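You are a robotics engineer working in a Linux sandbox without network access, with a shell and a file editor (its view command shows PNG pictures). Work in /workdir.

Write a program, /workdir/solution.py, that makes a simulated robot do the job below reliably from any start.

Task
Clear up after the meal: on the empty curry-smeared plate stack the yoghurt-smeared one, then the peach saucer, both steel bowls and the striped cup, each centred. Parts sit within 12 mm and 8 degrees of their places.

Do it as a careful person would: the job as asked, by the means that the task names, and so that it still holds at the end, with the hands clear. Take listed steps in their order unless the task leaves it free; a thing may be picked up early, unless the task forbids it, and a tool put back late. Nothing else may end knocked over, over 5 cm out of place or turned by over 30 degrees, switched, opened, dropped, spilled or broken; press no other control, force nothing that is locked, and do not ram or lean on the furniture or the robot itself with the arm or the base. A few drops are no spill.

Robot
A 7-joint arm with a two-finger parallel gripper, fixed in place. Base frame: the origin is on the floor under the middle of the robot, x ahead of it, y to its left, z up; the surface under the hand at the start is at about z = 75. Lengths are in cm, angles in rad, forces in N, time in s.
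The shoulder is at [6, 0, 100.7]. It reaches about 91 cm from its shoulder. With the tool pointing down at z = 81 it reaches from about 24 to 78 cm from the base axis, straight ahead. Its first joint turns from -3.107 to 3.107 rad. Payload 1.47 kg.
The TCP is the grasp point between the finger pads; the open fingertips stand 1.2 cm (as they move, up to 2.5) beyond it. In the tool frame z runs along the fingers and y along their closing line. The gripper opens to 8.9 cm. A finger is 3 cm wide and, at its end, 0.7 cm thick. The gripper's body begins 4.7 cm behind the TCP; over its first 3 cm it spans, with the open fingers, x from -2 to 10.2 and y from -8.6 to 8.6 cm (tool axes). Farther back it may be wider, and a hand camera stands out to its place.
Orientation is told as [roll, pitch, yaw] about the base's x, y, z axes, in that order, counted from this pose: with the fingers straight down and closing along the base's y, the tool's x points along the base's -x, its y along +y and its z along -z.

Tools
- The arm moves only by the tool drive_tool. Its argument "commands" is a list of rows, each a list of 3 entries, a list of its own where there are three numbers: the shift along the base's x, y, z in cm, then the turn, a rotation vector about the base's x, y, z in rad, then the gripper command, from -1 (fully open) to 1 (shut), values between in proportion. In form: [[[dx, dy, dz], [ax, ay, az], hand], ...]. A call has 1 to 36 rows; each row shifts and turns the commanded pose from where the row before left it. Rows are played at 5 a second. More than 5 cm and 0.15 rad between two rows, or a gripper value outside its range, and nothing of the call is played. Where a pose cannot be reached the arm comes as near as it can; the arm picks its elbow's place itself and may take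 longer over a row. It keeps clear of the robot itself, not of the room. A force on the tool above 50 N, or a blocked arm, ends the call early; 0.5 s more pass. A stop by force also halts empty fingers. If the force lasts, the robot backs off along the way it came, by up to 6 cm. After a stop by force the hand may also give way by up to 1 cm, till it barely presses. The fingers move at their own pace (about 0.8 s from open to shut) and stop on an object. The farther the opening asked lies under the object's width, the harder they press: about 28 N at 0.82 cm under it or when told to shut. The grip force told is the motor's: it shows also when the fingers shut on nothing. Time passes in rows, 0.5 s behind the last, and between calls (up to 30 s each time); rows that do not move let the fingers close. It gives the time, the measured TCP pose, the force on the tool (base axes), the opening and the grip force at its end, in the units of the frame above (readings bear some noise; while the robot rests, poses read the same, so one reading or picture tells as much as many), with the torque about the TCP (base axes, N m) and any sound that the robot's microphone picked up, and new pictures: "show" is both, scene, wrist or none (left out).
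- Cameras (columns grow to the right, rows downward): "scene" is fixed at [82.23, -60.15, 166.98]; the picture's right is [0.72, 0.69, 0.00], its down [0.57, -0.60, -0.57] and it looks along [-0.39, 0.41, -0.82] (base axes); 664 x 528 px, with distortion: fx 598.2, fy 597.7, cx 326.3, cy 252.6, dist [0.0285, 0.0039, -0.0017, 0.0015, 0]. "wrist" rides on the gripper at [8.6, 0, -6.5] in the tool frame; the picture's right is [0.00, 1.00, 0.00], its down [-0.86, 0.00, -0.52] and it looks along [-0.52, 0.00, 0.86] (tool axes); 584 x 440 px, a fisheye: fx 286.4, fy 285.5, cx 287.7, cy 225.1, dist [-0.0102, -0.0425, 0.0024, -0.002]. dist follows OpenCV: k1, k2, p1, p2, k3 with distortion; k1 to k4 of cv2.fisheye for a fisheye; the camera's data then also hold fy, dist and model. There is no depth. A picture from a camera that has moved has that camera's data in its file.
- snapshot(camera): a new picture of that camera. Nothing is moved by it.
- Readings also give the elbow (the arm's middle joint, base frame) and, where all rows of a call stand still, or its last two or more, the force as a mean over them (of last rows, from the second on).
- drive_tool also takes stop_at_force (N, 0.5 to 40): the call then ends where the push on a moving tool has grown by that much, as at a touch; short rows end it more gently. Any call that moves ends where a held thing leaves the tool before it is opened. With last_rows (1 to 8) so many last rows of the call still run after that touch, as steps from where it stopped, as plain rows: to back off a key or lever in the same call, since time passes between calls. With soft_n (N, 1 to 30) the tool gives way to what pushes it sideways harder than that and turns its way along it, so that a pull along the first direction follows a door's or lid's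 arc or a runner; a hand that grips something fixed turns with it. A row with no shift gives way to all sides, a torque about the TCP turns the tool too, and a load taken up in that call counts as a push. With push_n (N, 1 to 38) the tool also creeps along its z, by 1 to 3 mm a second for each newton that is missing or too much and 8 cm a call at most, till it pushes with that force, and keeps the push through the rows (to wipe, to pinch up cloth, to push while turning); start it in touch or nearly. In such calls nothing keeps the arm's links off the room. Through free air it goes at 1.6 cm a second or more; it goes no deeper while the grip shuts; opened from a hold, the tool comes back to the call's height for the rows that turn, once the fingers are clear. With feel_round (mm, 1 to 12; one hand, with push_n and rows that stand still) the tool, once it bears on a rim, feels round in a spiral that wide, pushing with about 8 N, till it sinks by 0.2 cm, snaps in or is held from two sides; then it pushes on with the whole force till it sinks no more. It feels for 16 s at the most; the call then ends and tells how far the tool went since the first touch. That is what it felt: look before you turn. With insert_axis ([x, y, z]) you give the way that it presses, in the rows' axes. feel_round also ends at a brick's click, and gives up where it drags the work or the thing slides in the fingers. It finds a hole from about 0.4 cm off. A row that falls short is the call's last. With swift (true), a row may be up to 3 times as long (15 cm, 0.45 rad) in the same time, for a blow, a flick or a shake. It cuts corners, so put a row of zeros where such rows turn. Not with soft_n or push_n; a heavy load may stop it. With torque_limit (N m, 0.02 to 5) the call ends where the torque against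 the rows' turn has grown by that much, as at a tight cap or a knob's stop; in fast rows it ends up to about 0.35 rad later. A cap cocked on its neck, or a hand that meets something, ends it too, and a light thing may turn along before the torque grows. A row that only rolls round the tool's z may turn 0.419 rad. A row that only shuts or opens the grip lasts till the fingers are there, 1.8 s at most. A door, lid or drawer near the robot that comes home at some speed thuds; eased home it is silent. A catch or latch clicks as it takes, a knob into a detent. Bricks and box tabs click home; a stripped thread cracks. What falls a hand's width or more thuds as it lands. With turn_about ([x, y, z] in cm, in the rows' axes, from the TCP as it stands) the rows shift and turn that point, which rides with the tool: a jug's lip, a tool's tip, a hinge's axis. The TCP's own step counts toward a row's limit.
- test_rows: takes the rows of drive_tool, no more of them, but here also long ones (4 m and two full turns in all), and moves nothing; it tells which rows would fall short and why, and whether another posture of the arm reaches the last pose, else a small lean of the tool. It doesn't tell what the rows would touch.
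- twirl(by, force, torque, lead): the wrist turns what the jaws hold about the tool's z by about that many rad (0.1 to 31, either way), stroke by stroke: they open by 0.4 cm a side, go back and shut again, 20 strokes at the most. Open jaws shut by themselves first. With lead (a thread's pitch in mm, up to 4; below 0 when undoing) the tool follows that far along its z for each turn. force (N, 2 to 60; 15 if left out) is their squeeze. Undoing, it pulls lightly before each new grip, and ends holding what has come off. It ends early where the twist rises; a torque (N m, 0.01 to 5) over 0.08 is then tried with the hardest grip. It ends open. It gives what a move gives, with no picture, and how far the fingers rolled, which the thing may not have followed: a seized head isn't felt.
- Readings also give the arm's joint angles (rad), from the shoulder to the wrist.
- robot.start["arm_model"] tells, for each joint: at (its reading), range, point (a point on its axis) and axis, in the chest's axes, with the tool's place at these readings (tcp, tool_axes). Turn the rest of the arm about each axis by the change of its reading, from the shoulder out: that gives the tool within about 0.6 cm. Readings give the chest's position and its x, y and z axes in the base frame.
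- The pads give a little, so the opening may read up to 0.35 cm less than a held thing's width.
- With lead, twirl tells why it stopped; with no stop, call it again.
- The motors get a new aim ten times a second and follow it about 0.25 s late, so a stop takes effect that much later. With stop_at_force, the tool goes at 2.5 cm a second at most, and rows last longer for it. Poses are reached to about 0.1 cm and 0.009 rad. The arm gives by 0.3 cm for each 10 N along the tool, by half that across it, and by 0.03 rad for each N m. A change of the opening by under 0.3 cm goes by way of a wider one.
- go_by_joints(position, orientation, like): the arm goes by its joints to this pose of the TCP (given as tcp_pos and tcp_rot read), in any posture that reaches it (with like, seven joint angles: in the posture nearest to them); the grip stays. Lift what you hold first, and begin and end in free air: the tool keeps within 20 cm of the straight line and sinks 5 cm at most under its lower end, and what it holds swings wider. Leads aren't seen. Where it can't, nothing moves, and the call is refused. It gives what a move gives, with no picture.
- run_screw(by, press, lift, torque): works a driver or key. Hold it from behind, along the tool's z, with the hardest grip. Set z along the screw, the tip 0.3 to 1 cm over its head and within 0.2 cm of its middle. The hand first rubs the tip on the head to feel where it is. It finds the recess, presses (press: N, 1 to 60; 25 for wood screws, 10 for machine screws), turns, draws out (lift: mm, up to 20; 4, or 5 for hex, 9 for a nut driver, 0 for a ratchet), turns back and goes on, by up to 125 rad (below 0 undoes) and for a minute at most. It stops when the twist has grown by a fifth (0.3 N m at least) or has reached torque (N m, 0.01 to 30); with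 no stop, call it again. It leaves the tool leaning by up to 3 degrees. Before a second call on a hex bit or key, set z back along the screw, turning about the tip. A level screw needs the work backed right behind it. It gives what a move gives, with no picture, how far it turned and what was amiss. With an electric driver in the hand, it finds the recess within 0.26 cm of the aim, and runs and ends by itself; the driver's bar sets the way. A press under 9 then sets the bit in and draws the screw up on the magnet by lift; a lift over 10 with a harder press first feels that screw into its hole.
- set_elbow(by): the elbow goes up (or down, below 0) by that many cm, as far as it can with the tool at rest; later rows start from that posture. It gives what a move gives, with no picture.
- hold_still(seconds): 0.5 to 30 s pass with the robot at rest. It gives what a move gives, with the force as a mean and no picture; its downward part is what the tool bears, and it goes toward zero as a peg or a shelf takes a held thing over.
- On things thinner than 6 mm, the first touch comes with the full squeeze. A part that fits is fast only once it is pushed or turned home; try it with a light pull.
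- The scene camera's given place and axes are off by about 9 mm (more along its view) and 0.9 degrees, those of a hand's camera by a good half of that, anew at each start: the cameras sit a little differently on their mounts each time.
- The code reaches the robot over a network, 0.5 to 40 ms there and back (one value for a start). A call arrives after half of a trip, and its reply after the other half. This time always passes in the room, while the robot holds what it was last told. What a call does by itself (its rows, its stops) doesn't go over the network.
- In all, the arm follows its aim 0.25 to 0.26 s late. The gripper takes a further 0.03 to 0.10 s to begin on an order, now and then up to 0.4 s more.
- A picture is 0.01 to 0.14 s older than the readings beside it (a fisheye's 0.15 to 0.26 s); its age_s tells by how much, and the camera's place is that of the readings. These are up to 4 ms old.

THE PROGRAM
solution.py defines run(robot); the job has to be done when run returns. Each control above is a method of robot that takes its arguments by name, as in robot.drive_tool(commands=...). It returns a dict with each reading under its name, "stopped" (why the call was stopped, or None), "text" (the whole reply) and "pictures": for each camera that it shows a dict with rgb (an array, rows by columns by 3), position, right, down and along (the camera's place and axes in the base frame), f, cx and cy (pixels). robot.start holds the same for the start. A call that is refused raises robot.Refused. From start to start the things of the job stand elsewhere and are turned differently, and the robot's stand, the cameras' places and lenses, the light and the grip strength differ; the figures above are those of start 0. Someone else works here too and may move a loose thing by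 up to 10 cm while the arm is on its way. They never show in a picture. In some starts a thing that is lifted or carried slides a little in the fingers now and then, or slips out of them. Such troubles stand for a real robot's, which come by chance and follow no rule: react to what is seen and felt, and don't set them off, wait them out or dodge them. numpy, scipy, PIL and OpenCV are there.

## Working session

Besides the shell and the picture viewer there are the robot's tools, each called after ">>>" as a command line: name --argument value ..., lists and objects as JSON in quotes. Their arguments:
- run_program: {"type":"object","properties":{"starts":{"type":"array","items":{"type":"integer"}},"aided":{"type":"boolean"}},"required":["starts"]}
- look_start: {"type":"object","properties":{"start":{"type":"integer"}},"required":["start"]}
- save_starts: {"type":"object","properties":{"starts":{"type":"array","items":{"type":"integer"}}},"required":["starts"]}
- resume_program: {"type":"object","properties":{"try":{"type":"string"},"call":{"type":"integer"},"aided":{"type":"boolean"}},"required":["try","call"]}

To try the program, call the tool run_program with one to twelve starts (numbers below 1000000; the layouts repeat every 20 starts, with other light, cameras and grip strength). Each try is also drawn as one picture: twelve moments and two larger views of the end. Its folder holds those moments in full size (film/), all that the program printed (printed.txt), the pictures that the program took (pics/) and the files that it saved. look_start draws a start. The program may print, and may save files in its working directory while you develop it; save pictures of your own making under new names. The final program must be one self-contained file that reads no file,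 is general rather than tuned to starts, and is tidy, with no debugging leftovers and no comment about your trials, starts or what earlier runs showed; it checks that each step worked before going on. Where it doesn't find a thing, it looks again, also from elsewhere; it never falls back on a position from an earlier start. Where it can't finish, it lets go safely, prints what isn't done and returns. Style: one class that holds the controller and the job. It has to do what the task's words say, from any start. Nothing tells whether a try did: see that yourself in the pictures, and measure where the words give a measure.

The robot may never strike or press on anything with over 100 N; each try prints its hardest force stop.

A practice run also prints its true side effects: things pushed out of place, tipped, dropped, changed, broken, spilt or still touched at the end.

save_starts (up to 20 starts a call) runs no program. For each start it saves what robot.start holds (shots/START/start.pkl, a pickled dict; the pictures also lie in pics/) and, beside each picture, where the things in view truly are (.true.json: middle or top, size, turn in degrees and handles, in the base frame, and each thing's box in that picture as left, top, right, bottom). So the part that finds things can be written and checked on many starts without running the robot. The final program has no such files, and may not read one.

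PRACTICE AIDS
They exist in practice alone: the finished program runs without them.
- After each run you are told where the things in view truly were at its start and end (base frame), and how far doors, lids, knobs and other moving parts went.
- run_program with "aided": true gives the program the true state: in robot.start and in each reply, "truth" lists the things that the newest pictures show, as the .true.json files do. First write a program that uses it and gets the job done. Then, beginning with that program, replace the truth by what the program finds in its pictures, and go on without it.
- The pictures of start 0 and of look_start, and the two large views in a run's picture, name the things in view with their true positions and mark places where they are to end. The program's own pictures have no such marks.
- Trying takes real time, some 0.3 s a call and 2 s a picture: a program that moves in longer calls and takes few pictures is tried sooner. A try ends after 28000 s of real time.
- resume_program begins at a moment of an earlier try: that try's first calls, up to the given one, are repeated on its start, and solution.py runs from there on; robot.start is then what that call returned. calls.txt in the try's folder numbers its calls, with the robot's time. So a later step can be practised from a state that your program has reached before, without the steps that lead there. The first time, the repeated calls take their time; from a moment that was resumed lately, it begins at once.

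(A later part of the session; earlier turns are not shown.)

```bash
cd /workdir && cat src/a_head.py src/b_see.py
```

```text
"""Stack the dishes of a finished meal on the empty curry plate.

Everything is found with the hand camera, by round rims of known size and colour; the same rims
tell how the camera sits on its mount. Plates, saucer and bowls are pinched at the rim with the
hand leaning along the wall, and the cup is gripped across. Each dish is measured in the hand,
set down by touch, and measured again on the stack.
Lengths are in cm and angles in rad, in the base frame. A step that fails raises RuntimeError.
"""
from contextlib import suppress
from types import SimpleNamespace as Record

import cv2
import numpy as np
from scipy.ndimage import gaussian_filter, gaussian_filter1d
from scipy.optimize import least_squares
from scipy.sparse import coo_matrix
from scipy.sparse.csgraph import dijkstra
from scipy.spatial import ConvexHull
from scipy.spatial.transform import Rotation

rad = np.radians
TABLE = 75.0
UP = np.array([0.0, 0.0, 1.0])
LEVEL = np.array([1.0, 1.0, 0.0])
HEADINGS = np.arange(24) * rad(15)
TOOL_DOWN = np.diag([-1.0, 1.0, -1.0])
CAMERA_PLACE = np.array([8.6, 0.0, -6.5])
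CAMERA_AXES = np.array([[0, 1, 0], [-0.856, 0, -0.517], [-0.517, 0, 0.856]])  # right, down, along
OPEN = 8.9
APPROACH, HOVER = 3.5, 7.0  # the last way to a grip along the fingers, and the descent before it
DISH_FLOOR = 0.45
HEMMED_IN, TOO_TIGHT = 500, 5000  # costs of a grip: with under 1 cm to spare, and touching something
MAST = (-7.5, 18.3, 3.5, 0.0, 200.0)  # the pole on the robot's own stand

# From logarithmic colours to tones: brightness, red over green, green over blue.
TONES = np.float32([[1 / 3, 1 / 3, 1 / 3], [1, -1, 0], [0, 1, -1]]).T
BLACK = 12  # added to each colour before its logarithm
ANY_EDGE = np.float32([5.4, 8, 8])


def kind_of(name, radius, height, foot, line=None, edge=None, tone=None, rings=(0.7, 0.8, 0.9),
            handle=(), parts=(), **grip):
    """What is known of a kind of thing.

    radius and height are the rim's. Its edge shows at the radius line, where the tones change
    outward as edge says (None: in any way); tone is the colour on rings at these shares of line.
    handle and parts are upright cylinders: (reach toward the handle, radius, bottom, top), counted
    from the rim's middle.
    """
    return Record(name=name, radius=radius, height=height, foot=foot, line=line, edge=edge, tone=tone,
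                  rings=rings, handle=handle, parts=parts, **grip)


# A pinch: the hand's lean from upright, the opening, and the outer fingertip's place (radius,
# height). draw is how far the fingers pull the rim in, sag how far the dish then hangs, held the
# openings that mean a hold, and dip how far its free side is lowered to set it down with the force
# press. release lists steps of the outer fingertip (outward, up, lean, opening). nest is how much
# higher the next dish of this kind stands in it.
PLATE = kind_of(
    "plate", 9.25, 2.52, 6.1, line=9.05, edge=(-3.6, 0, 0), tone=(-0.1, 0.0, 0.04),
    rings=(0.85, 0.89, 0.93), nest=0.6, lean=rad(54), gap=2.0, tip=(7.25, 0.8), draw=0.4, sag=rad(11),
    held=(0.12, 1.4), dip=rad(8), press=2,
    release=[(0, 0.1, 0, 2.0), (2.4, 0.7, rad(-22), 3.5), (1.5, 0.6, 0, 3.5), (0, 4, 0, 3.5)])
SAUCER = kind_of(
    "saucer", 6.95, 1.95, 4.2, line=6.98, edge=(0, -6, 0), tone=(-0.3, 0.25, 0.19),
    lean=rad(45), gap=2.0, tip=(6.05, 0.65), draw=0.2, sag=rad(13),
    held=(0.12, 1.2), dip=rad(5), press=2,
    release=[(0, 0.1, 0, 1.8), (1.6, 0.9, rad(-20), 3.0), (1.0, 1.0, 0, 3.0), (0, 4, 0, 3.0)])
BOWL = kind_of(
    "bowl", 4.8, 2.84, 2.9, line=4.76, tone=(-0.75, 0.03, 0.04), nest=0.7,
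    lean=rad(32), gap=2.0, tip=(4.4, 0.7), draw=0.0, sag=rad(-2),
    held=(0.12, 1.2), dip=0.0, press=2,
    release=[(0, 0.1, 0, 2.0), (1.0, 1.2, rad(-10), 2.6), (0.8, 1.2, 0, 2.6), (0, 4, 0, 2.6)])
CUP = kind_of(
    "cup", 3.6, 6.9, 2.6, line=3.3, edge=(4, -2, -3), tone=(-0.65, 0.1, 0.17),
    handle=[(4.4, 0.3, -0.7, -0.2), (5.0, 0.3, -0.7, -0.2), (5.5, 0.3, -1.1, -0.4), (5.9, 0.3, -2.8, -0.6)],
    lean=rad(22), gap=OPEN, tip=None, sag=0.0, held=(6.0, 7.8), dip=0.0, press=5, release=None)
FULL_PLATE = kind_of("plate with food", 9.25, 2.75, 6.1, parts=[(0, 5, 0, 2.5)])
BREAD_BOWL = kind_of("bread bowl", 9.9, 4.4, 6.0, line=9.75, tone=(-0.3, 0.08, 0.12))
TEAL_JUG = kind_of(
    "teal jug", 7.6, 22.1, 7.0, line=7.5, tone=(-0.1, 0.04, 0.09),
    handle=[(9.6, 1.0, -2.8, -1.4), (11.4, 1.0, -4.5, -2), (11.8, 1.0, -9, -4.5), (11.5, 1.0, -13, -9),
            (10.4, 1.0, -16, -13), (8.8, 1.0, -17.2, -15.5)],
    parts=[(0, 2.5, 0, 1.7), (-8.5, 2.5, -4, 0)])
PINK_JUG = kind_of(
    "pink jug", 8.4, 24.4, 8.3, line=8.2, edge=(0, -7, 3), tone=(-0.1, 0.33, -0.09),
    handle=[(10.2, 1.4, -2.8, -1), (12, 1.4, -5, -2), (13.2, 1.4, -10, -5), (13, 1.4, -15, -10),
            (11.8, 1.4, -18.5, -15), (9.8, 1.4, -20, -18)],
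    parts=[(0, 6.5, 0, 2), (-8.2, 2, -4, 0)])
PINK_PATCH = kind_of("part of the toothpick holder", 1.8, 2.9, 1.8)

DISH_NAMES = [kind.name for kind in (PLATE, SAUCER, BOWL, CUP)]
ORDER = ["curry plate", "yoghurt plate", "peach saucer", "first steel bowl", "second steel bowl",
         "striped cup"]
WANTED = [(PLATE, 2), (SAUCER, 1), (BOWL, 2), (CUP, 1), (TEAL_JUG, 1), (PINK_JUG, 1)]


# ---------------------------------------------------------------- geometry

def heading(angle):
    angle = np.asarray(angle, float)
    return np.stack([np.cos(angle), np.sin(angle), np.zeros_like(angle)], -1)


def turn(vector):
    return Rotation.from_rotvec(vector).as_matrix()


def spin(angle):
    """Rotation about the vertical, for one angle or many."""
    return turn(np.asarray(angle, float)[..., None] * UP)


def unit(vector):
    return vector / np.linalg.norm(vector, axis=-1, keepdims=True)


def upright_to(normal):
    """The least rotation that takes the vertical to normal."""
    axis = np.cross(UP, normal)
    size = np.linalg.norm(axis, axis=-1, keepdims=True)
    return turn(axis * np.arctan2(size, normal[..., 2:]) / (size + 1e-12))


def tilt_of(normal):
    return float(np.arccos(np.clip(normal[2], -1, 1)))


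def apart(a, b):
    """Level distance between two points."""
    return float(np.hypot(a[0] - b[0], a[1] - b[1]))


def step_between(pose, other):
    """The shift and the rotation vector that lead from one (place, axes) to another."""
    return other[0] - pose[0], Rotation.from_matrix(other[1] @ pose[1].T).as_rotvec()


def fingertip_reach(gap):
    """How far the fingertips stand beyond the TCP; they swing on 5.5 cm links."""
    return np.sqrt(5.5 ** 2 - (gap / 2 - 0.9) ** 2) - 3.0


def hand_spheres(places, axes, gap):
    """The hand as spheres: their middles for many tool poses, and their radii."""
    half = [(0, gap / 2 + 0.2, 0.6, 1.4), (0, gap / 2 + 0.9, -2.0, 1.6),
            (0, 3.9 + 0.37 * gap, -4.8, 1.4), (0, 3.6 + 0.37 * gap, -7.5, 1.6), (0, 1.8, -7.5, 2.9)]
    middle = [(0, 0, -11.5, 4.7), (-4.5, 0, -10, 2.8), (0, 0, -16, 4.6), (0, 0, -21, 5.0),
              (0, 0, -26, 5.2), (8.8, 0, -7.5, 2.6), (6, 0, -11.5, 2.2)]
    spheres = np.array(half + [(x, -y, z, r) for x, y, z, r in half] + middle)
    return places[:, None] + spheres[:, :3] @ axes.transpose(0, 2, 1), spheres[:, 3]


def gap_to(posts, points, radius, half_height=0.0):
    """Least distances of spheres, or of level discs of some thickness, from upright cylinders.

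    posts has rows (x, y, radius, bottom, top).
    """
    least = np.full(points.shape[:-1], np.inf)
    for x, y, size, bottom, top in posts:
        side = np.hypot(points[..., 0] - x, points[..., 1] - y) - size - (radius if half_height else 0)
        over = np.maximum(points[..., 2] - top, bottom - points[..., 2]) - half_height
        outside = np.hypot(np.maximum(side, 0), np.maximum(over, 0))
        least = np.minimum(least, outside + np.minimum(np.maximum(side, over), 0))
    return least if half_height else least - radius


def lift_over(posts, bottoms, radius):
    """How far level discs must rise to pass over upright cylinders, with a ramp round each."""
    side = np.hypot(bottoms[:, 0, None] - posts[:, 0], bottoms[:, 1, None] - posts[:, 1]) - posts[:, 2]
    ramp = 0.9 * np.maximum(0, side - radius - 1.5)
    return (posts[:, 4] + 1.5 - ramp - bottoms[:, 2, None]).max(1, initial=0)


def crowding(room, spare):
    """What it costs to come within room of things, and within spare of a joint's limit."""
    cost = 1.5 * np.maximum(0, 4 - room) ** 2 + 100 * np.maximum(0, 1.2 - room) + 1000 * np.maximum(0, -room)
    return np.where((room > -1) & (spare > 0), cost + 30 * np.maximum(0, 0.3 - spare), np.inf)


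def cheapest_way(grid, start_costs, goal_costs):
    """The cost and the nodes of the best way through a carry map."""
    size = grid.cost.size
    tails, heads, weights = [np.full(len(grid.starts), size)], [grid.starts], [start_costs + 1e-6]
    for step in np.array(list(np.ndindex(3, 3, 3))) - 1:
        if step.any():
            tails.append(grid.index[1:-1, 1:-1].ravel())
            heads.append(np.roll(grid.index, -step, (0, 1, 2))[1:-1, 1:-1].ravel())
            length = np.linalg.norm(step * [grid.pitch, 2.0, 2.0])
            weights.append(length * (grid.cost[tails[-1]] + grid.cost[heads[-1]]) / 2)
    tails, heads, weights = (np.concatenate(part) for part in (tails, heads, weights))
    keep = np.isfinite(weights)
    graph = coo_matrix((weights[keep], (tails[keep], heads[keep])), shape=(size + 1, size + 1))
    total, before = dijkstra(graph.tocsr(), indices=size, return_predecessors=True)
    total = total[grid.goals] + goal_costs
    way = [grid.goals[total.argmin()]]
    while np.isfinite(total.min()) and before[way[0]] != size:
        way.insert(0, before[way[0]])
    return total.min(), way


def grip_in_dish(kind, side):
    """Pose of the tool, counted from the rim's middle, that takes a dish with the fingers along x.

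    For a pinch side tells which finger is the outer one, for a grip across which way the hand leans.
    """
    if kind.tip is None:
        return -1.2 * UP, turn([side * kind.lean, 0, 0]) @ spin(-np.pi / 2) @ TOOL_DOWN
    out = np.array([np.cos(kind.lean), 0, -np.sin(kind.lean)])
    along = np.array([-np.sin(kind.lean), 0, -np.cos(kind.lean)])
    axes = np.column_stack([np.cross(side * out, along), side * out, along])
    tip = np.array([kind.tip[0], 0, kind.tip[1] - kind.height])
    return tip - out * kind.gap / 2 - along * fingertip_reach(kind.gap), axes


def hanging(kind, side):
    """Middle and normal of a rim in the tool frame, once the fingers have shut and lifted it."""
    place, axes = grip_in_dish(kind, side)
    if kind.tip is None:
        return -axes.T @ place, axes[2]
    pinch = axes.T @ (kind.radius * heading(0) - place) * [1, 0, 1] - kind.draw * UP
    tool = turn([0, kind.sag, 0]) @ axes
    return pinch - kind.radius * tool[0], tool[2]


def set_down_pose(kind, grip, seat):
    """Tool pose at which a dish, held level by grip, meets seat with the free side of its foot."""
    if not kind.dip:
        return seat + kind.height * UP + grip[0], grip[1]
    out = unit(grip[0] * LEVEL)
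    dip = turn(-kind.dip * np.cross(UP, out))
    arm = grip[0] + kind.height * UP + kind.foot * out
    return seat - kind.foot * out + (dip @ arm[..., None])[..., 0], dip @ grip[1]


def camera_pose(eye, target, roll):
    """Tool poses that put the hand camera at eye, aimed at target, on the side roll of the hand."""
    along = unit(target - eye)
    right = unit(np.cross(along, heading(roll)))
    axes = np.stack([right, np.cross(along, right), along], -1) @ CAMERA_AXES
    axes = Rotation.from_matrix(axes).as_matrix()
    return eye - axes @ CAMERA_PLACE, axes


# ---------------------------------------------------------------- pictures

def make_view(picture, gap):
    """A hand-camera picture as tones, with NaN where it shows nothing or the fingers, gap apart."""
    view = Record(eye=CAMERA_PLACE, axes=CAMERA_AXES, dist=picture["dist"],
                  focal=np.array([picture["f"], picture["fy"]]),
                  middle=np.array([picture["cx"], picture["cy"]]))
    rgb = cv2.GaussianBlur(picture["rgb"].astype(np.float32), (0, 0), 0.7)
    height, width = rgb.shape[:2]
    row, column = np.mgrid[:height, :width]
    tip, pad = fingertip_reach(gap) + 0.3, gap / 2 - 0.2
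    finger = np.array([(1.5, pad, tip), (1.5, pad + 2.2, tip), (1.5, pad + 2.6, -1), (1.5, 14, -3),
                       (1.5, 14, -8), (-1.2, pad, -8), (-1.2, pad, -3), (-1.2, pad, tip)])
    zone = np.zeros((height, width), np.uint8)
    for side in (1, -1):
        cv2.fillPoly(zone, [project(view, finger * [1, side, 1]).astype(np.int32)], 1)
    value = rgb.max(2)
    hand = zone * ((value < 0.27 * np.percentile(value, 85)) | (row > 0.92 * height))
    hand = cv2.dilate(cv2.morphologyEx(hand, cv2.MORPH_OPEN, np.ones((7, 7))), np.ones((9, 9)))
    view.colour = np.log(rgb + BLACK) @ TONES
    view.colour[(hand > 0) | (np.hypot(column - picture["cx"], row - picture["cy"]) > 0.48 * width)] = np.nan
    view.given = np.array(picture["position"]), np.array([picture[k] for k in ("right", "down", "along")])
    view.eye, view.axes = view.given
    return view


def mounted(given, mount):
    """Place and axes of a camera that sits off its given pose by mount (shift, turn)."""
    return given[0] + mount[:3] @ given[1], turn(mount[3:]).T @ given[1]


def project(view, points):
    """Pixels of points in the fisheye picture."""
    local = (points - view.eye) @ view.axes.T
    side = np.hypot(local[..., 0], local[..., 1]) + 1e-9
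    angle = np.arctan2(side, local[..., 2])
    bent = angle * np.polyval([*view.dist[::-1], 1], np.minimum(angle, 1.25) ** 2)
    return local[..., :2] * (bent / side)[..., None] * view.focal + view.middle


def colours_at(view, pixels):
    where = pixels.reshape(-1, pixels.shape[-2], 2).astype(np.float32)
    found = cv2.remap(view.colour, where, None, cv2.INTER_LINEAR, borderValue=(np.nan,) * 3)
    return found.reshape(*pixels.shape[:-1], 3)


def level_grid(centre, reach, pitch):
    steps = np.arange(-reach, reach, pitch)
    x, y = np.meshgrid(steps, steps)
    return centre + np.stack([x, y, 0 * x], -1)


def circle(centre, normal, radius, count=120):
    return centre + radius * heading(np.arange(count) * 2 * np.pi / count) @ upright_to(normal).T


def hidden(eye, points, things):
    """Which points lie behind one of the things."""
    rays, result = points - eye, np.zeros(points.shape[:-1], bool)
    for thing in things:
        kind = thing.kind
        for share in np.linspace(0, 1, 2 + int(kind.height / 3)):
            middle = thing.centre - share * kind.height * thing.normal - eye
            far = (middle @ thing.normal) / (rays @ thing.normal + 1e-9)
            off = np.linalg.norm(far[..., None] * rays - middle, axis=-1)
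            result |= (far > 0) & (far < 0.99) & (off < kind.radius + share * (kind.foot - kind.radius) + 0.2)
    return result


def freedom(level, rise=0.0, tilt=0.0):
    """The ways in which a rim may lie off a guess: rows of (shift, turn), sized as is likely."""
    rows = np.diag([level, level, rise, tilt, tilt, 0.0])
    return rows[rows.any(1)]


def play_in_hand(place, axes, centre):
    """The ways in which a held rim may have slid or swung between the fingers."""
    swings = axes.T * rad([5, 6, 2])[:, None]
    slides = axes.T * np.array([0.2, 0.15, 0.3])[:, None]
    return np.block([[np.cross(swings, centre - place - 1.5 * axes[:, 2]), swings], [slides, 0 * slides]])


def edge_strength(kind, across, along):
    """How much a change of colour, outward across a line and along it, looks like this kind's rim."""
    size, stray = (np.linalg.norm(step * ANY_EDGE, axis=-1) for step in (across, along))
    straight = size ** 2 / (size ** 2 + 3 * stray ** 2 + 1e-9)
    if kind.edge is not None:
        size = np.maximum(across @ np.float32(kind.edge), 0)
    return size, np.tanh(size ** 1.5) * straight


def rim_candidates(view, kind, around, reach, normal=UP, count=4):
    """Middles of the best circles of this kind's size in a plane through around."""
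    pitch = 0.3
    grid = around + level_grid(0, reach + kind.radius, pitch) @ upright_to(normal).T
    plan = colours_at(view, project(view, grid))
    slope_x, slope_y = (cv2.Sobel(plan, cv2.CV_32F, *order, scale=0.25) for order in ((1, 0), (0, 1)))
    margin = int(kind.line / pitch) + 1
    size = len(grid) - 2 * margin
    votes = np.zeros((size, size), np.float32)
    for x, y, _ in heading(np.arange(40) * 2 * np.pi / 40).tolist():
        left, top = (margin + round(kind.line * part / pitch) for part in (x, y))
        dx, dy = (slope[top:top + size, left:left + size] for slope in (slope_x, slope_y))
        votes += np.nan_to_num(edge_strength(kind, x * dx + y * dy, y * dx - x * dy)[1]) / 40
    votes -= cv2.blur(votes, (9, 9))
    peaks = np.argwhere((votes == cv2.dilate(votes, np.ones((9, 9)))) & (votes > 0.05))
    peaks = peaks[np.argsort(-votes[tuple(peaks.T)])[:count]]
    return grid[tuple(peaks.T + margin)]


def rim_table(view, kind, centre, normal, ways, others, width):
    """Edges on lines across the rim's picture, and how fast each of the ways moves the rim along them."""
    points = circle(centre, normal, kind.line)
    pixels = project(view, points)
    pitch = np.clip(22 / np.linalg.norm(points - view.eye, axis=1, keepdims=True), 1, 2.2)
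    tangent = pitch * unit(np.roll(pixels, -1, 0) - np.roll(pixels, 1, 0))
    outward = tangent[:, ::-1] * [1, -1]
    outward *= np.sign(((pixels - pixels.mean(0)) * outward).sum())
    lines = pixels[:, None] + np.arange(-width - 2, width + 3)[:, None] * outward[:, None]
    behind, profile, ahead = (colours_at(view, lines + k * tangent[:, None]) for k in (-2, 0, 2))
    profile = (behind + profile + ahead) / 3
    size, strength = edge_strength(kind, 1.5 * (profile[:, 2:] - profile[:, :-2]),
                                   0.75 * (ahead - behind)[:, 1:-1])
    crest = (size[:, 1:-1] >= size[:, 2:]) & (size[:, 1:-1] > size[:, :-2])
    seen = np.isfinite(size[:, width + 1]) & ~hidden(view.eye, points, others)
    moves = ways[:, None, :3] + np.cross(ways[:, None, 3:], points - centre)
    rates = ((project(view, points + 0.01 * moves) - pixels) * outward / pitch ** 2).sum(-1) / 0.01
    return np.where(crest, np.nan_to_num(strength[:, 1:-1]), 0)[seen], rates[:, seen]


def fit_rim(views, kind, centre, normal, ways, others=()):
    """Fit a rim to its edge in the views, by a random search that narrows down.

    Gives the rim with its score (0 to 1) and the share of it that others and the hand left in sight.
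    """
    def tables(width):
        parts = [rim_table(view, kind, centre, normal, ways, others, width) for view in views]
        return np.vstack([part[0] for part in parts]), np.hstack([part[1] for part in parts])

    random, total = np.random.default_rng(0), np.zeros(len(ways))
    for spread in (1.0, 0.2):
        strength, rates = tables(40)
        if len(strength) < 15:
            break
        mean, cover = 0 * total, np.eye(len(total)) * spread ** 2
        for _ in range(7):
            tries = random.multivariate_normal(mean, cover, 40 * len(total) ** 2)
            blur = np.clip(0.25 * np.sqrt((rates * (cover @ rates)).sum(0).mean()), 0.9, 3.0)
            table = gaussian_filter1d(strength, blur, axis=1, mode="constant") * 2.5 * blur
            at = np.clip(np.rint(tries @ rates).astype(int) + 40, 0, 80)
            gain = table[np.arange(len(table)), at].sum(1) - ((tries + total) ** 2).sum(1)
            best = tries[np.argsort(-gain)[:6 * len(total)]]
            mean, cover = best[:2 * len(total)].mean(0), 2 * np.cov(best.T) + 1e-6 * np.eye(len(total))
        total += mean
        move = mean @ ways
        centre, normal = centre + move[:3], turn(move[3:]) @ normal
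    strength = tables(1)[0]
    return Record(centre=centre, normal=normal, score=strength.max(1).sum() / max(len(strength), 15),
                  seen=len(strength) / 120 / len(views))


def inner_tone(views, kind, rim, shares, others=()):
    """The median tone on rings inside a rim; NaN if they aren't in sight."""
    points = np.array([circle(rim.centre, rim.normal, share * kind.line, 24) for share in shares])
    tones = np.vstack([colours_at(view, project(view, points))[~hidden(view.eye, points, others)]
                       for view in views])
    tones = tones[np.isfinite(tones[:, 0])]
    return np.median(tones, 0) if len(tones) else np.full(3, np.nan)


def likeness(tone, expected):
    """How well a tone fits the expected one, 0 to 1."""
    room = np.array([0.5, 0.04, 0.04]) + 0.25 * np.hypot(*expected[1:]) * np.array([0, 1, 1])
    return float(np.nan_to_num(np.exp(-0.5 * (((tone - expected) / room) ** 4).sum())))


def smear(views, plate, others):
    """How much a patch on the plate's floor outshines what is round it in most views; NaN if unseen."""
    points = level_grid(plate.centre - (PLATE.height - DISH_FLOOR) * UP, 4.5, 0.15)
    radius = np.linalg.norm(points - points.mean((0, 1)), axis=-1)
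    floor, patches = radius < 4.3, []
    for view in views:
        light = (colours_at(view, project(view, points)) @ np.linalg.inv(TONES)).min(-1)  # clips last
        seen = floor & np.isfinite(light) & ~hidden(view.eye, points, others)
        if seen.sum() > 0.9 * floor.sum() and np.median(light[seen]) < np.log(250 + BLACK):
            fine, coarse = (gaussian_filter(np.where(seen, light, 0), size)
                            / gaussian_filter(seen + 1e-9, size) for size in (1.3, 3.3))
            patches.append(np.where(seen, fine - coarse, 0)[radius < 3.6])
    return np.percentile(np.median(patches, 0), 97.5) if len(patches) > 1 else np.nan


def handle_evidence(view, thing, others, angles):
    """For each direction, how much of the handle would lie on a stripe of its width in the picture."""
    reach, radius, bottom, top = np.array(thing.kind.handle).T
    along = np.linspace(0, len(reach) - 1, 16)
    reach, height = (np.interp(along, np.arange(len(part)), part) for part in (reach, (bottom + top) / 2))
    lean = upright_to(thing.normal).T
    points = thing.centre + (reach[:, None] * heading(angles)[:, None] + height[:, None] * UP) @ lean
    aside = (1.3 * radius[0] + 0.25) * heading(angles + np.pi / 2)[:, None] @ lean
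    left, on, right = (colours_at(view, project(view, points + k * aside)) * ANY_EDGE for k in (-1, 0, 1))
    stripe = np.linalg.norm(on - (left + right) / 2, axis=-1) - np.linalg.norm(left - right, axis=-1) / 2
    unseen = hidden(view.eye, points, [thing, *others]) | np.isnan(stripe)
    return np.where(unseen, 0, np.tanh(np.maximum(stripe, 0)) - 0.1).mean(1)
```

```bash
cd /workdir && cat src/c_arm.py
```

```text
class DishStacker:
    """The arm's controller and the job."""

    def __init__(self, robot):
        self.robot = robot
        self.reading = robot.start
        self.aim = self.pose()
        self.opening = OPEN
        self.mount = np.zeros(6)  # how the hand camera sits off its given pose
        self.white = np.zeros(3)  # the tone of white in this light
        self.views, self.landmarks = [], []
        self.things, self.dishes = [], []  # all on the table; the stack's dishes, lowest first
        self.outline = None  # the edges of the area that the things stand in
        self.disturbed = False  # whether a mishap may have shifted the dishes on the stack
        self.refused = []  # postures that the robot wouldn't take
        self.floor = TABLE + 28  # the empty hand stays above this till the tall things are known
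        self.random = np.random.default_rng(0)
        model, chest = robot.start["arm_model"], np.array(robot.start["chest position"])
        self.model = Record(
            at=np.array(model["at"]), range=np.array(model["range"]),
            point=np.array(model["point"]) + chest, axis=unit(np.array(model["axis"])),
            tcp=np.array(model["tcp"]) + chest, tool=np.array(model["tool_axes"]).T)
        self.shoulder = self.model.point[0]

    # ------------------------------------------------------------ the arm's model

    def forward(self, joints):
        """TCP, tool axes, and each joint's point and axis, for many postures."""
        model = self.model
        rot, shift = np.tile(np.eye(3), (len(joints), 1, 1)), np.zeros((len(joints), 3))
        points, axes = [], []
        for point, axis, angle in zip(model.point, model.axis, (joints - model.at).T):
            points.append(rot @ point + shift)
            axes.append(rot @ axis)
            rot = rot @ turn(angle[:, None] * axis)
            shift = points[-1] - rot @ point
        return rot @ model.tcp + shift, rot @ model.tool, np.stack(points, 1), np.stack(axes, 1)

    def postures(self, places, axes, by_rows=False):
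        """Elbow-up joint angles for many tool poses, and the room to their limits (below 0: none)."""
        wrist = places - 25 * axes[:, :, 2] - self.shoulder
        joints = np.tile([0, 0.2, 0, 1.8, 0, 1.3, 0], (len(places), 1))
        joints[:, 0] = np.arctan2(wrist[:, 1], wrist[:, 0])
        free = [0, 1, 3, 4, 5]
        for _ in range(14):
            tcp, tool, points, shafts = self.forward(joints)
            error = np.hstack([(places - tcp) / 30, np.cross(tool[:, :, 2], axes[:, :, 2])])
            swing = np.cross(shafts[:, free], tool[:, None, :, 2])
            jacobian = np.concatenate([np.cross(shafts[:, free], (tcp[:, None] - points[:, free])) / 30,
                                       np.cross(tool[:, None, :, 2], swing)], 2)
            normal = jacobian @ jacobian.transpose(0, 2, 1) + 1e-3 * np.eye(5)
            step = np.linalg.solve(normal, jacobian @ error[:, :, None])[:, :, 0]
            joints[:, free] += step * np.minimum(1, 0.6 / (abs(step).max(1, keepdims=True) + 1e-9))
            joints[:, 3] = np.clip(joints[:, 3], 0.3, 3.15)
        tcp, tool, _, _ = self.forward(joints)
        joints[:, 6] = np.arctan2((axes[:, :, 0] * tool[:, :, 1]).sum(1),
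                                  (axes[:, :, 0] * tool[:, :, 0]).sum(1))
        miss = np.linalg.norm(np.hstack([(places - tcp) / 10, tool[:, :, 2] - axes[:, :, 2]]), axis=1)
        return joints, np.where(miss < 0.01, self.joint_room(joints, by_rows), -1.0)

    def joint_room(self, joints, by_rows=False):
        """The least room to a joint's limit, a stretched elbow, a straight wrist or a refused posture.

        A move by rows needs more, as the robot picks its own posture there.
        """
        low, high = self.model.range.T
        room = np.minimum(joints - low, high - joints) - 0.04
        room[:, 3] = np.minimum(room[:, 3], joints[:, 3] - 0.4)
        room[:, 5] = np.minimum(room[:, 5], joints[:, 5] - 0.2)
        if by_rows:
            room[:, 5:] -= [0.1, 0.3]
        return np.column_stack([room] + [abs(joints - posture).max(1) - 0.15
                                         for posture in self.refused]).min(1)

    def clearance(self, joints, posts, gap, floor):
        """Least distance of the arm from the posts, the table and the robot's own column and mast."""
        tcp, tool, points, shafts = self.forward(joints)
        hand, radii = hand_spheres(tcp, tool, gap)
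        back = np.array([0, 8, 16, 24, 32.0])
        forearm = points[:, 4, None] - shafts[:, 4, None] * back[:, None]
        upper = points[:, 1, None] + shafts[:, 2, None] * np.array([[14.0], [24.0]])
        centres = np.hstack([hand, forearm, points[:, 3, None], upper])
        radii = np.r_[radii, 7.5, 7.5, 6.0, 6.0, 7.5, 8.5, 6.5, 6.5]
        column = np.array([[*self.shoulder[:2], 5.0, 0, self.shoulder[2] + 7]])
        least = gap_to(column, centres[:, :-7], radii[:-7]).min(1)
        least = np.minimum(least, gap_to(column, points[:, 4], 9.5))
        least = np.minimum(least, (centres[:, :, 2] - radii)[:, :-2].min(1) - floor)
        return np.minimum(least, gap_to([*posts, MAST], centres, radii).min(1))

    def posts(self, without=()):
        """What stands on the table, as upright cylinders (x, y, radius, bottom, top)."""
        rows = []
        for thing in self.things:
            if any(thing is other for other in without):
                continue
            kind, (x, y, z) = thing.kind, thing.centre
            rows.append((x, y, kind.radius, TABLE, z + kind.radius * np.sin(tilt_of(thing.normal))))
            for reach, radius, bottom, top in [*kind.handle, *kind.parts]:
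                rows += [(x + reach * way[0], y + reach * way[1], radius, z + bottom, z + top)
                         for way in heading(thing.handles)]
        return np.unique(np.reshape(rows, (-1, 5)), axis=0)

    # ------------------------------------------------------------ moving

    def pose(self):
        axes = Rotation.from_euler("xyz", self.reading["tcp_rot"]).as_matrix() @ TOOL_DOWN
        return np.array(self.reading["tcp_pos"], float), axes

    def joints(self):
        return np.array(self.reading["joint angles"], float)

    def command(self, name, **arguments):
        try:
            self.reading = getattr(self.robot, name)(**arguments)
        except self.robot.Refused as refusal:
            raise RuntimeError(f"the robot refused a move ({refusal})") from None
        return self.reading

    def drive(self, steps, pace=2.0, rest=0, **guard):
        """Go in straight lines through steps of (place, axes, opening), pace cm a row.

        Tells whether the move ended at a touch that was asked for with stop_at_force.
        """
        rows = []
        for place, axes, opening in steps:
            shift, twist = step_between(self.aim, (place, axes))
            count = 1 + int(max(np.linalg.norm(shift) / pace,
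                                np.linalg.norm(twist) / min(0.14, 0.1 * pace)))
            for gap in np.linspace(self.opening, opening, count + 1)[1:]:
                rows.append([(shift / count).tolist(), (twist / count).tolist(), 1 - 2 * gap / OPEN])
            self.aim, self.opening = (place, axes), opening
        rows += [[[0, 0, 0], [0, 0, 0], 1 - 2 * self.opening / OPEN]] * rest
        for first in range(0, len(rows), 36):
            reply = self.command("drive_tool", commands=rows[first:first + 36], **guard)
            short = any(key.startswith("out of reach") for key in reply)
            if reply["stopped"] or short:
                self.aim = self.pose()
                if "as much as was asked" in (reply["stopped"] or ""):
                    return True
                raise RuntimeError(reply["stopped"] or "a pose was out of reach")
        return False

    def first_short(self, poses):
        """The number of the first of these poses that a drive through them would miss, or None."""
        steps = map(step_between, [self.aim, *poses], poses)
        rows = [[shift.tolist(), twist.tolist(), 1 - 2 * self.opening / OPEN] for shift, twist in steps]
        with suppress(self.robot.Refused):
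            verdict = self.robot.test_rows(commands=rows[:36]).get("would fall short")
            if verdict:
                return int(verdict.split()[1].strip(",")) - 1
        return None

    def raise_elbow(self):
        """Bring the elbow back up if a move by rows has swung it aside."""
        place, axes = self.pose()
        both = np.vstack([self.joints(), self.postures(place[None], axes[None])[0]])
        now, high = self.forward(both)[2][:, 3, 2]
        if high - now > 4:
            self.command("set_elbow", by=float(high - now))

    def shift(self, by, **how):
        return self.drive([(self.aim[0] + by, self.aim[1], self.opening)], **how)

    def set_opening(self, gap):
        self.opening = gap
        self.drive([], rest=4)

    def hop(self, joints, place=None, axes=None):
        """One short move by the joints, to a posture and the pose that goes with it."""
        if place is None:
            place, axes = (part[0] for part in self.forward(joints[None])[:2])
        angles = Rotation.from_matrix(axes @ TOOL_DOWN).as_euler("xyz")
        try:
            reply = self.command("go_by_joints", position=place.tolist(),
                                 orientation=angles.tolist(), like=joints.tolist())
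        except RuntimeError:
            self.refused.append(joints)
            raise
        self.aim = self.pose() if reply["stopped"] else (place, axes)
        if reply["stopped"]:
            raise RuntimeError(reply["stopped"])

    def travel(self, place, axes):
        """Take the empty hand to a pose, round and over all that stands on the table."""
        goal, spare = self.postures(place[None], axes[None])
        if spare[0] < 0:
            raise RuntimeError("a pose is out of reach")
        self.raise_elbow()
        ends = np.vstack([self.joints(), goal])
        posts = self.posts()
        nodes = np.vstack([ends, self.stopovers(ends, place, axes)])
        room = self.clearance(nodes, posts, self.opening, self.floor)
        if room[1] < 0:
            raise RuntimeError("there is no room for the arm at a pose")
        weights = np.array([1.5, 1.5, 1, 1, 0.5, 0.5, 0.25])
        cost = np.linalg.norm((nodes[:, None] - nodes) * weights, axis=2) + 0.15
        cost[room < min(3.0, room[:2].min())] = np.inf
        checked = set()
        while True:
            total, before = dijkstra(cost, indices=0, return_predecessors=True)
            if not np.isfinite(total[1]):
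                raise RuntimeError("there is no free way to a pose")
            way = [1]
            while way[0]:
                way.insert(0, before[way[0]])
            legs = set(zip(way, way[1:]))
            if legs <= checked:
                break
            for a, b in legs - checked:
                share = np.linspace(0, 1, 30)
                need = np.minimum(3.5, np.minimum(room[a] + 10 * share, room[b] + 10 * (1 - share)))
                between = np.linspace(nodes[a], nodes[b], 30)
                if (self.clearance(between, posts, self.opening, self.floor) < need - 0.5).any():
                    cost[a, b] = np.inf
                checked.add((a, b))
        stops = []
        for a, b in zip(way, way[1:]):
            count = 1 + int(abs((nodes[b] - nodes[a]) * weights).max() / 0.9)
            stops.extend(np.linspace(nodes[a], nodes[b], count + 1)[1:])
        for joints in stops[:-1]:
            self.hop(joints)
        self.hop(goal[0], place, axes)

    def back_out(self):
        """If the hand is close to something, draw it gently the way that gives it most room."""
        place, axes = self.aim = self.pose()
        posts = self.posts()
        if self.clearance(self.joints()[None], posts, self.opening, self.floor)[0] > 3:
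            return
        ways = 6 * unit(np.vstack([UP] + [heading(HEADINGS[::2]) + rise * UP for rise in (0.3, 1.5)]))
        total = 0.0
        for share in (0.3, 0.6, 1.0):
            joints, spare = self.postures(place + share * ways, np.tile(axes, (len(ways), 1, 1)))
            total += np.where(spare > 0, self.clearance(joints, posts, self.opening, self.floor), -20)
        self.shift(ways[total.argmax()], pace=0.5, stop_at_force=5)

    def stopovers(self, ends, place, axes):
        """Postures round the present one, over both ends of a journey, and high between them."""
        here = self.pose()
        places, turns = [], []
        for point, tool in (here, (place, axes)):
            inward = unit((self.shoulder - point) * LEVEL)
            for rise in (5, 10, 16, 23, 30):
                for pull in (0, 8, 16):
                    places.append(point + rise * UP + pull * inward)
                    turns.append(tool)
        near, spare = self.postures(np.array(places), np.array(turns))
        high = ends[0] + (ends[1] - ends[0]) * self.random.uniform(-0.1, 1.1, (40, 1))
        high[:, 1:6] = [-0.2, 0, 1.5, 0, 1.8] + self.random.uniform(-0.3, 0.3, (40, 5)) * [1, 0, 1, 1, 1]
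        round_about = ends[0] + self.random.uniform(-0.5, 0.5, (30, 7))
        inside = ((round_about > self.model.range[:, 0] + 0.1) & (round_about < self.model.range[:, 1] - 0.1))
        return np.vstack([near[spare > 0], high[self.joint_room(high) > 0], round_about[inside.all(1)]])

    def viewpoint(self, target, distance, slant, unlike):
        """The best free pose from which the hand camera sees target otherwise than the views in unlike."""
        grid = np.meshgrid(np.arange(0, 6.2, rad(30)), np.arange(0, 6.2, rad(30)),
                           slant + rad([0, 15, 30]), distance + np.array([0, 7, 15.0]))
        bearing, roll, slants, far = (part.ravel() for part in grid)
        eyes = target + far[:, None] * (np.sin(slants)[:, None] * heading(bearing)
                                        + np.cos(slants)[:, None] * UP)
        places, axes = camera_pose(eyes, target + 0.15 * far[:, None] * -heading(roll), roll)
        joints, spare = self.postures(places, axes)
        posts = self.posts()
        room = self.clearance(joints, posts, self.opening, self.floor)
        cost = np.linalg.norm((joints - self.joints()) * [1, 1, 0, 1, 0.5, 0.5, 0.25], axis=1)
        cost += 4 * (slants - slant) + 0.12 * (far - distance) + np.maximum(0, 6 - room)
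        cost += 3 * np.maximum(0, 0.3 - spare) + 2 * np.maximum(0, axes[:, 2, 2] + 0.7)
        tall = posts[posts[:, 4] > TABLE + 12]
        sight = np.linspace(eyes, target, 12)[:-2]
        cost += 1.5 * np.maximum(0, 5 - gap_to(tall, sight, 0.0).min(0))
        for view in unlike:
            between = np.arccos(np.clip(unit(eyes - target) @ unit(view.eye - target), -1, 1))
            cost += 8 * np.maximum(0, rad(45) - between) + 0.8 * axes[:, :, 1] @ view.axes[0]
        cost[(spare < 0) | (room < 3)] = np.inf
        best = cost.argmin()
        if not np.isfinite(cost[best]):
            raise RuntimeError("there is no place to look from")
        return places[best], axes[best]

    # ------------------------------------------------------------ planning a carry

    def carry_map(self, dish, grip, goal):
        """A grid of ways to hold the level dish between its place and goal, with their costs.

        The dish keeps low, rising only over what is in its way, and stays among the things seen
        on the table, so that it would land on the table if it slipped.
        """
        kind, start = dish.kind, dish.centre
        along = heading(np.arctan2(goal[1] - start[1], goal[0] - start[0]))
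        count = round(apart(start, goal) / 2.5)
        pitch = apart(start, goal) / count if count else 2.5
        ahead, aside = 5, 6 + count // 2
        i, j, k = np.mgrid[-ahead:count + ahead + 1, -aside:aside + 1, :len(HEADINGS)]
        spots = (start * LEVEL + (TABLE + kind.height) * UP
                 + np.outer(i * pitch, along) + np.outer(j * 2.0, np.cross(UP, along)))
        turns = spin(HEADINGS)[k.ravel()]
        places, axes = spots + turns @ grip[0], turns @ grip[1]
        gap = 1.0 if kind.tip else OPEN

        low = self.posts(without=[dish] + [thing for thing in self.things if thing.kind.height > 12])
        tall = self.posts(without=[thing for thing in self.things if thing.kind.height <= 12])
        hand, radii = hand_spheres(places, axes, gap)
        gone = np.linalg.norm((spots - dish.origin) * LEVEL, axis=1)
        slide = np.minimum(0.5 + 0.3 * gone, max(1.5, 0.3 * kind.radius))  # how far it may sink in the grip
        lift = np.maximum(np.minimum(3.3, 2.4 + 0.15 * gone),
                          lift_over(low, spots - np.outer(kind.height + slide, UP), kind.foot))
        for n, radius in enumerate(radii):
            lift = np.maximum(lift, lift_over(low, hand[:, n] - (radius - 0.5) * UP, 0.6 * radius))
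        spots, places = (part + np.outer(lift, UP) for part in (spots, places))

        joints, spare = self.postures(places, axes, by_rows=True)
        width = max([kind.radius] + [part[0] for part in kind.handle])
        room = np.minimum(gap_to(tall, spots - 0.5 * UP, width, 0.5),
                          self.clearance(joints, tall, gap, TABLE - 5))
        cost = 1 + 0.3 * (lift - 2.4) ** 2 + crowding(room, spare) + self.straying(spots)
        index = np.arange(cost.size).reshape(i.shape)
        return Record(spots=spots, places=places, axes=axes, room=room, cost=cost, index=index, pitch=pitch,
                      starts=index[ahead, aside], goals=index[ahead + count, aside])

    def straying(self, spots):
        """The cost of being outside the area that the things stand in."""
        outside = (spots[:, :2] @ self.outline[:, :2].T + self.outline[:, 2]).max(-1)
        return 0.15 * np.maximum(0, outside - 1) ** 2 + 2 * np.maximum(0, outside - 4) ** 2

    def pose_costs(self, poses, posts, by_rows=False):
        """For each heading, the cost of the worst of some (places, axes, opening) poses."""
        worst = 0.0
        for places, axes, gap in poses:
            joints, spare = self.postures(places, axes, by_rows)
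            hand, radii = hand_spheres(places, axes, gap)
            spare[(hand[:, :, 2] - radii).min(1) < TABLE] = -1
            worst = np.maximum(worst, crowding(self.clearance(joints, posts, gap, TABLE - 5), spare))
        return 10 * worst

    def set_down_costs(self, dish, grip, seat):
        """The cost of setting the dish on seat and letting go, for each heading."""
        kind, turns = dish.kind, spin(HEADINGS)
        places, axes = set_down_pose(kind, (turns @ grip[0], turns @ grip[1]), seat)
        poses = [(places + 0.5 * UP, axes, kind.gap), (places + 8 * UP, axes, kind.gap)]
        if kind.release:
            out = unit(turns @ grip[0] * LEVEL)
            lean = sum(step[2] for step in kind.release)
            poses.append((places + 2.5 * out + 3 * UP, turn(lean * np.cross(UP, out)) @ axes, 3.5))
        return self.pose_costs(poses, self.posts(without=self.with_those_under(dish, seat)), by_rows=True)

    def with_those_under(self, dish, place):
        """A dish, and those of the stack on which it rests when it is at place."""
        lower = self.dishes[:dish.rank]
        return [dish] + [other for other in lower if apart(other.centre, place) < PLATE.radius]

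    def seat(self, dish):
        """Where the middle of a dish's foot belongs: between the stack's axis and the dish under it."""
        under = self.dishes[dish.rank - 1]
        step = under.kind.nest if under.kind is dish.kind else DISH_FLOOR
        middle = (self.dishes[0].centre + under.centre) / 2
        return middle * LEVEL + (under.centre[2] - under.kind.height + step) * UP

    def on_stack(self, dish):
        return apart(dish.centre, self.seat(dish)) < PLATE.radius

    def grip_costs(self, dish, centre, side):
        """For each heading, the cost of bringing the fingers round a dish that stands at centre."""
        kind, turns = dish.kind, upright_to(dish.normal) @ spin(HEADINGS)
        place, axes = grip_in_dish(kind, side)
        places, tools = centre + turns @ place, turns @ axes
        back = places - APPROACH * tools[:, :, 2]
        return self.pose_costs([(part, tools, kind.gap) for part in (places, back, back + HOVER * UP)],
                               self.posts(without=self.with_those_under(dish, centre)))

    def choose_grip(self, dish):
        """The best way to take a dish, given the room at both ends and between: (cost, heading, side)."""
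        kind, seat = dish.kind, self.seat(dish)
        choices = []
        for side in (1, -1) if kind.tip else (0, 1, -1):
            costs = self.grip_costs(dish, dish.centre, side)
            for failed in dish.failed:
                costs += 5000 * np.maximum(0, np.cos(HEADINGS - failed) - 0.7)
            if kind.handle:
                across = abs(np.cos(HEADINGS[:, None] - dish.handles)).max(1)
                costs += np.where(across < 0.75, 100 * across ** 2 + 40 * abs(side), np.inf)
            elif self.on_stack(dish):  # a finger gets under the side that overhangs
                overhang = (dish.centre - seat) * LEVEL
                costs += 40 * (np.linalg.norm(overhang) - heading(HEADINGS) @ overhang)
            tool = turn([0, kind.sag, 0]) @ grip_in_dish(kind, side)[1]
            grip = -tool @ hanging(kind, side)[0], tool
            grid = self.carry_map(dish, grip, seat)
            grid.cost[grid.starts] = np.minimum(grid.cost[grid.starts], 200)
            total, way = cheapest_way(grid, costs, self.set_down_costs(dish, grip, seat))
            first = way[0] % len(HEADINGS)
            choices.append((total, costs[first] if np.isfinite(total) else np.inf, HEADINGS[first], side))
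        return min(choices)[1:]

    def press_pose(self, dish, goal):
        """How the shut fingers best meet a dish's floor to draw it to goal: (cost, place, axes, shift)."""
        floor = dish.centre - (dish.kind.height - DISH_FLOOR) * dish.normal
        shift = (goal - floor) * LEVEL
        leans = turn(np.outer(rad([0, 18, -18, 34, -34]), [0, 1, 0]))
        tools = (spin(HEADINGS)[:, None] @ leans @ TOOL_DOWN).reshape(-1, 3, 3)
        corner = 1.5 * np.sign(tools[:, 2, :1].round(3)) * tools[:, :, 0]
        places = floor + corner - fingertip_reach(0.3) * tools[:, :, 2]
        costs = self.pose_costs([(places + way, tools, 0.3) for way in (HOVER * UP, 0 * UP, shift)],
                                self.posts(without=self.with_those_under(dish, floor)))
        costs += 1500 * (1 + tools[:, 2, 2])
        best = (costs - 3 * tools[:, :, 0] @ self.pose()[1][:, 0]).argmin()
        return costs[best], places[best], tools[best], shift

    def freer_spot(self, dish):
        """The place to which a hemmed-in dish is best slid, and the cost of taking it from there."""
        kind = dish.kind
        shifts = np.vstack([far * heading(HEADINGS[::2]) for far in (3, 5.5, 8)])
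        ways = dish.centre - kind.height / 2 * UP + np.linspace(0, 1, 6)[:, None, None] * shifts
        room = gap_to(self.posts(without=[dish]), ways, kind.radius, kind.height / 2)
        costs = 15 * np.linalg.norm(shifts, axis=1) + 50 * self.straying(ways[-1])
        costs += 10 * crowding(room[-1], 1.0)
        costs[room.min(0) < np.minimum(1.5, room[0] - 0.1)] = np.inf
        for n in np.flatnonzero(np.isfinite(costs)):
            costs[n] += min(self.grip_costs(dish, dish.centre + shifts[n], side).min() for side in (1, -1))
        return dish.centre + shifts[costs.argmin()], costs.min()
```

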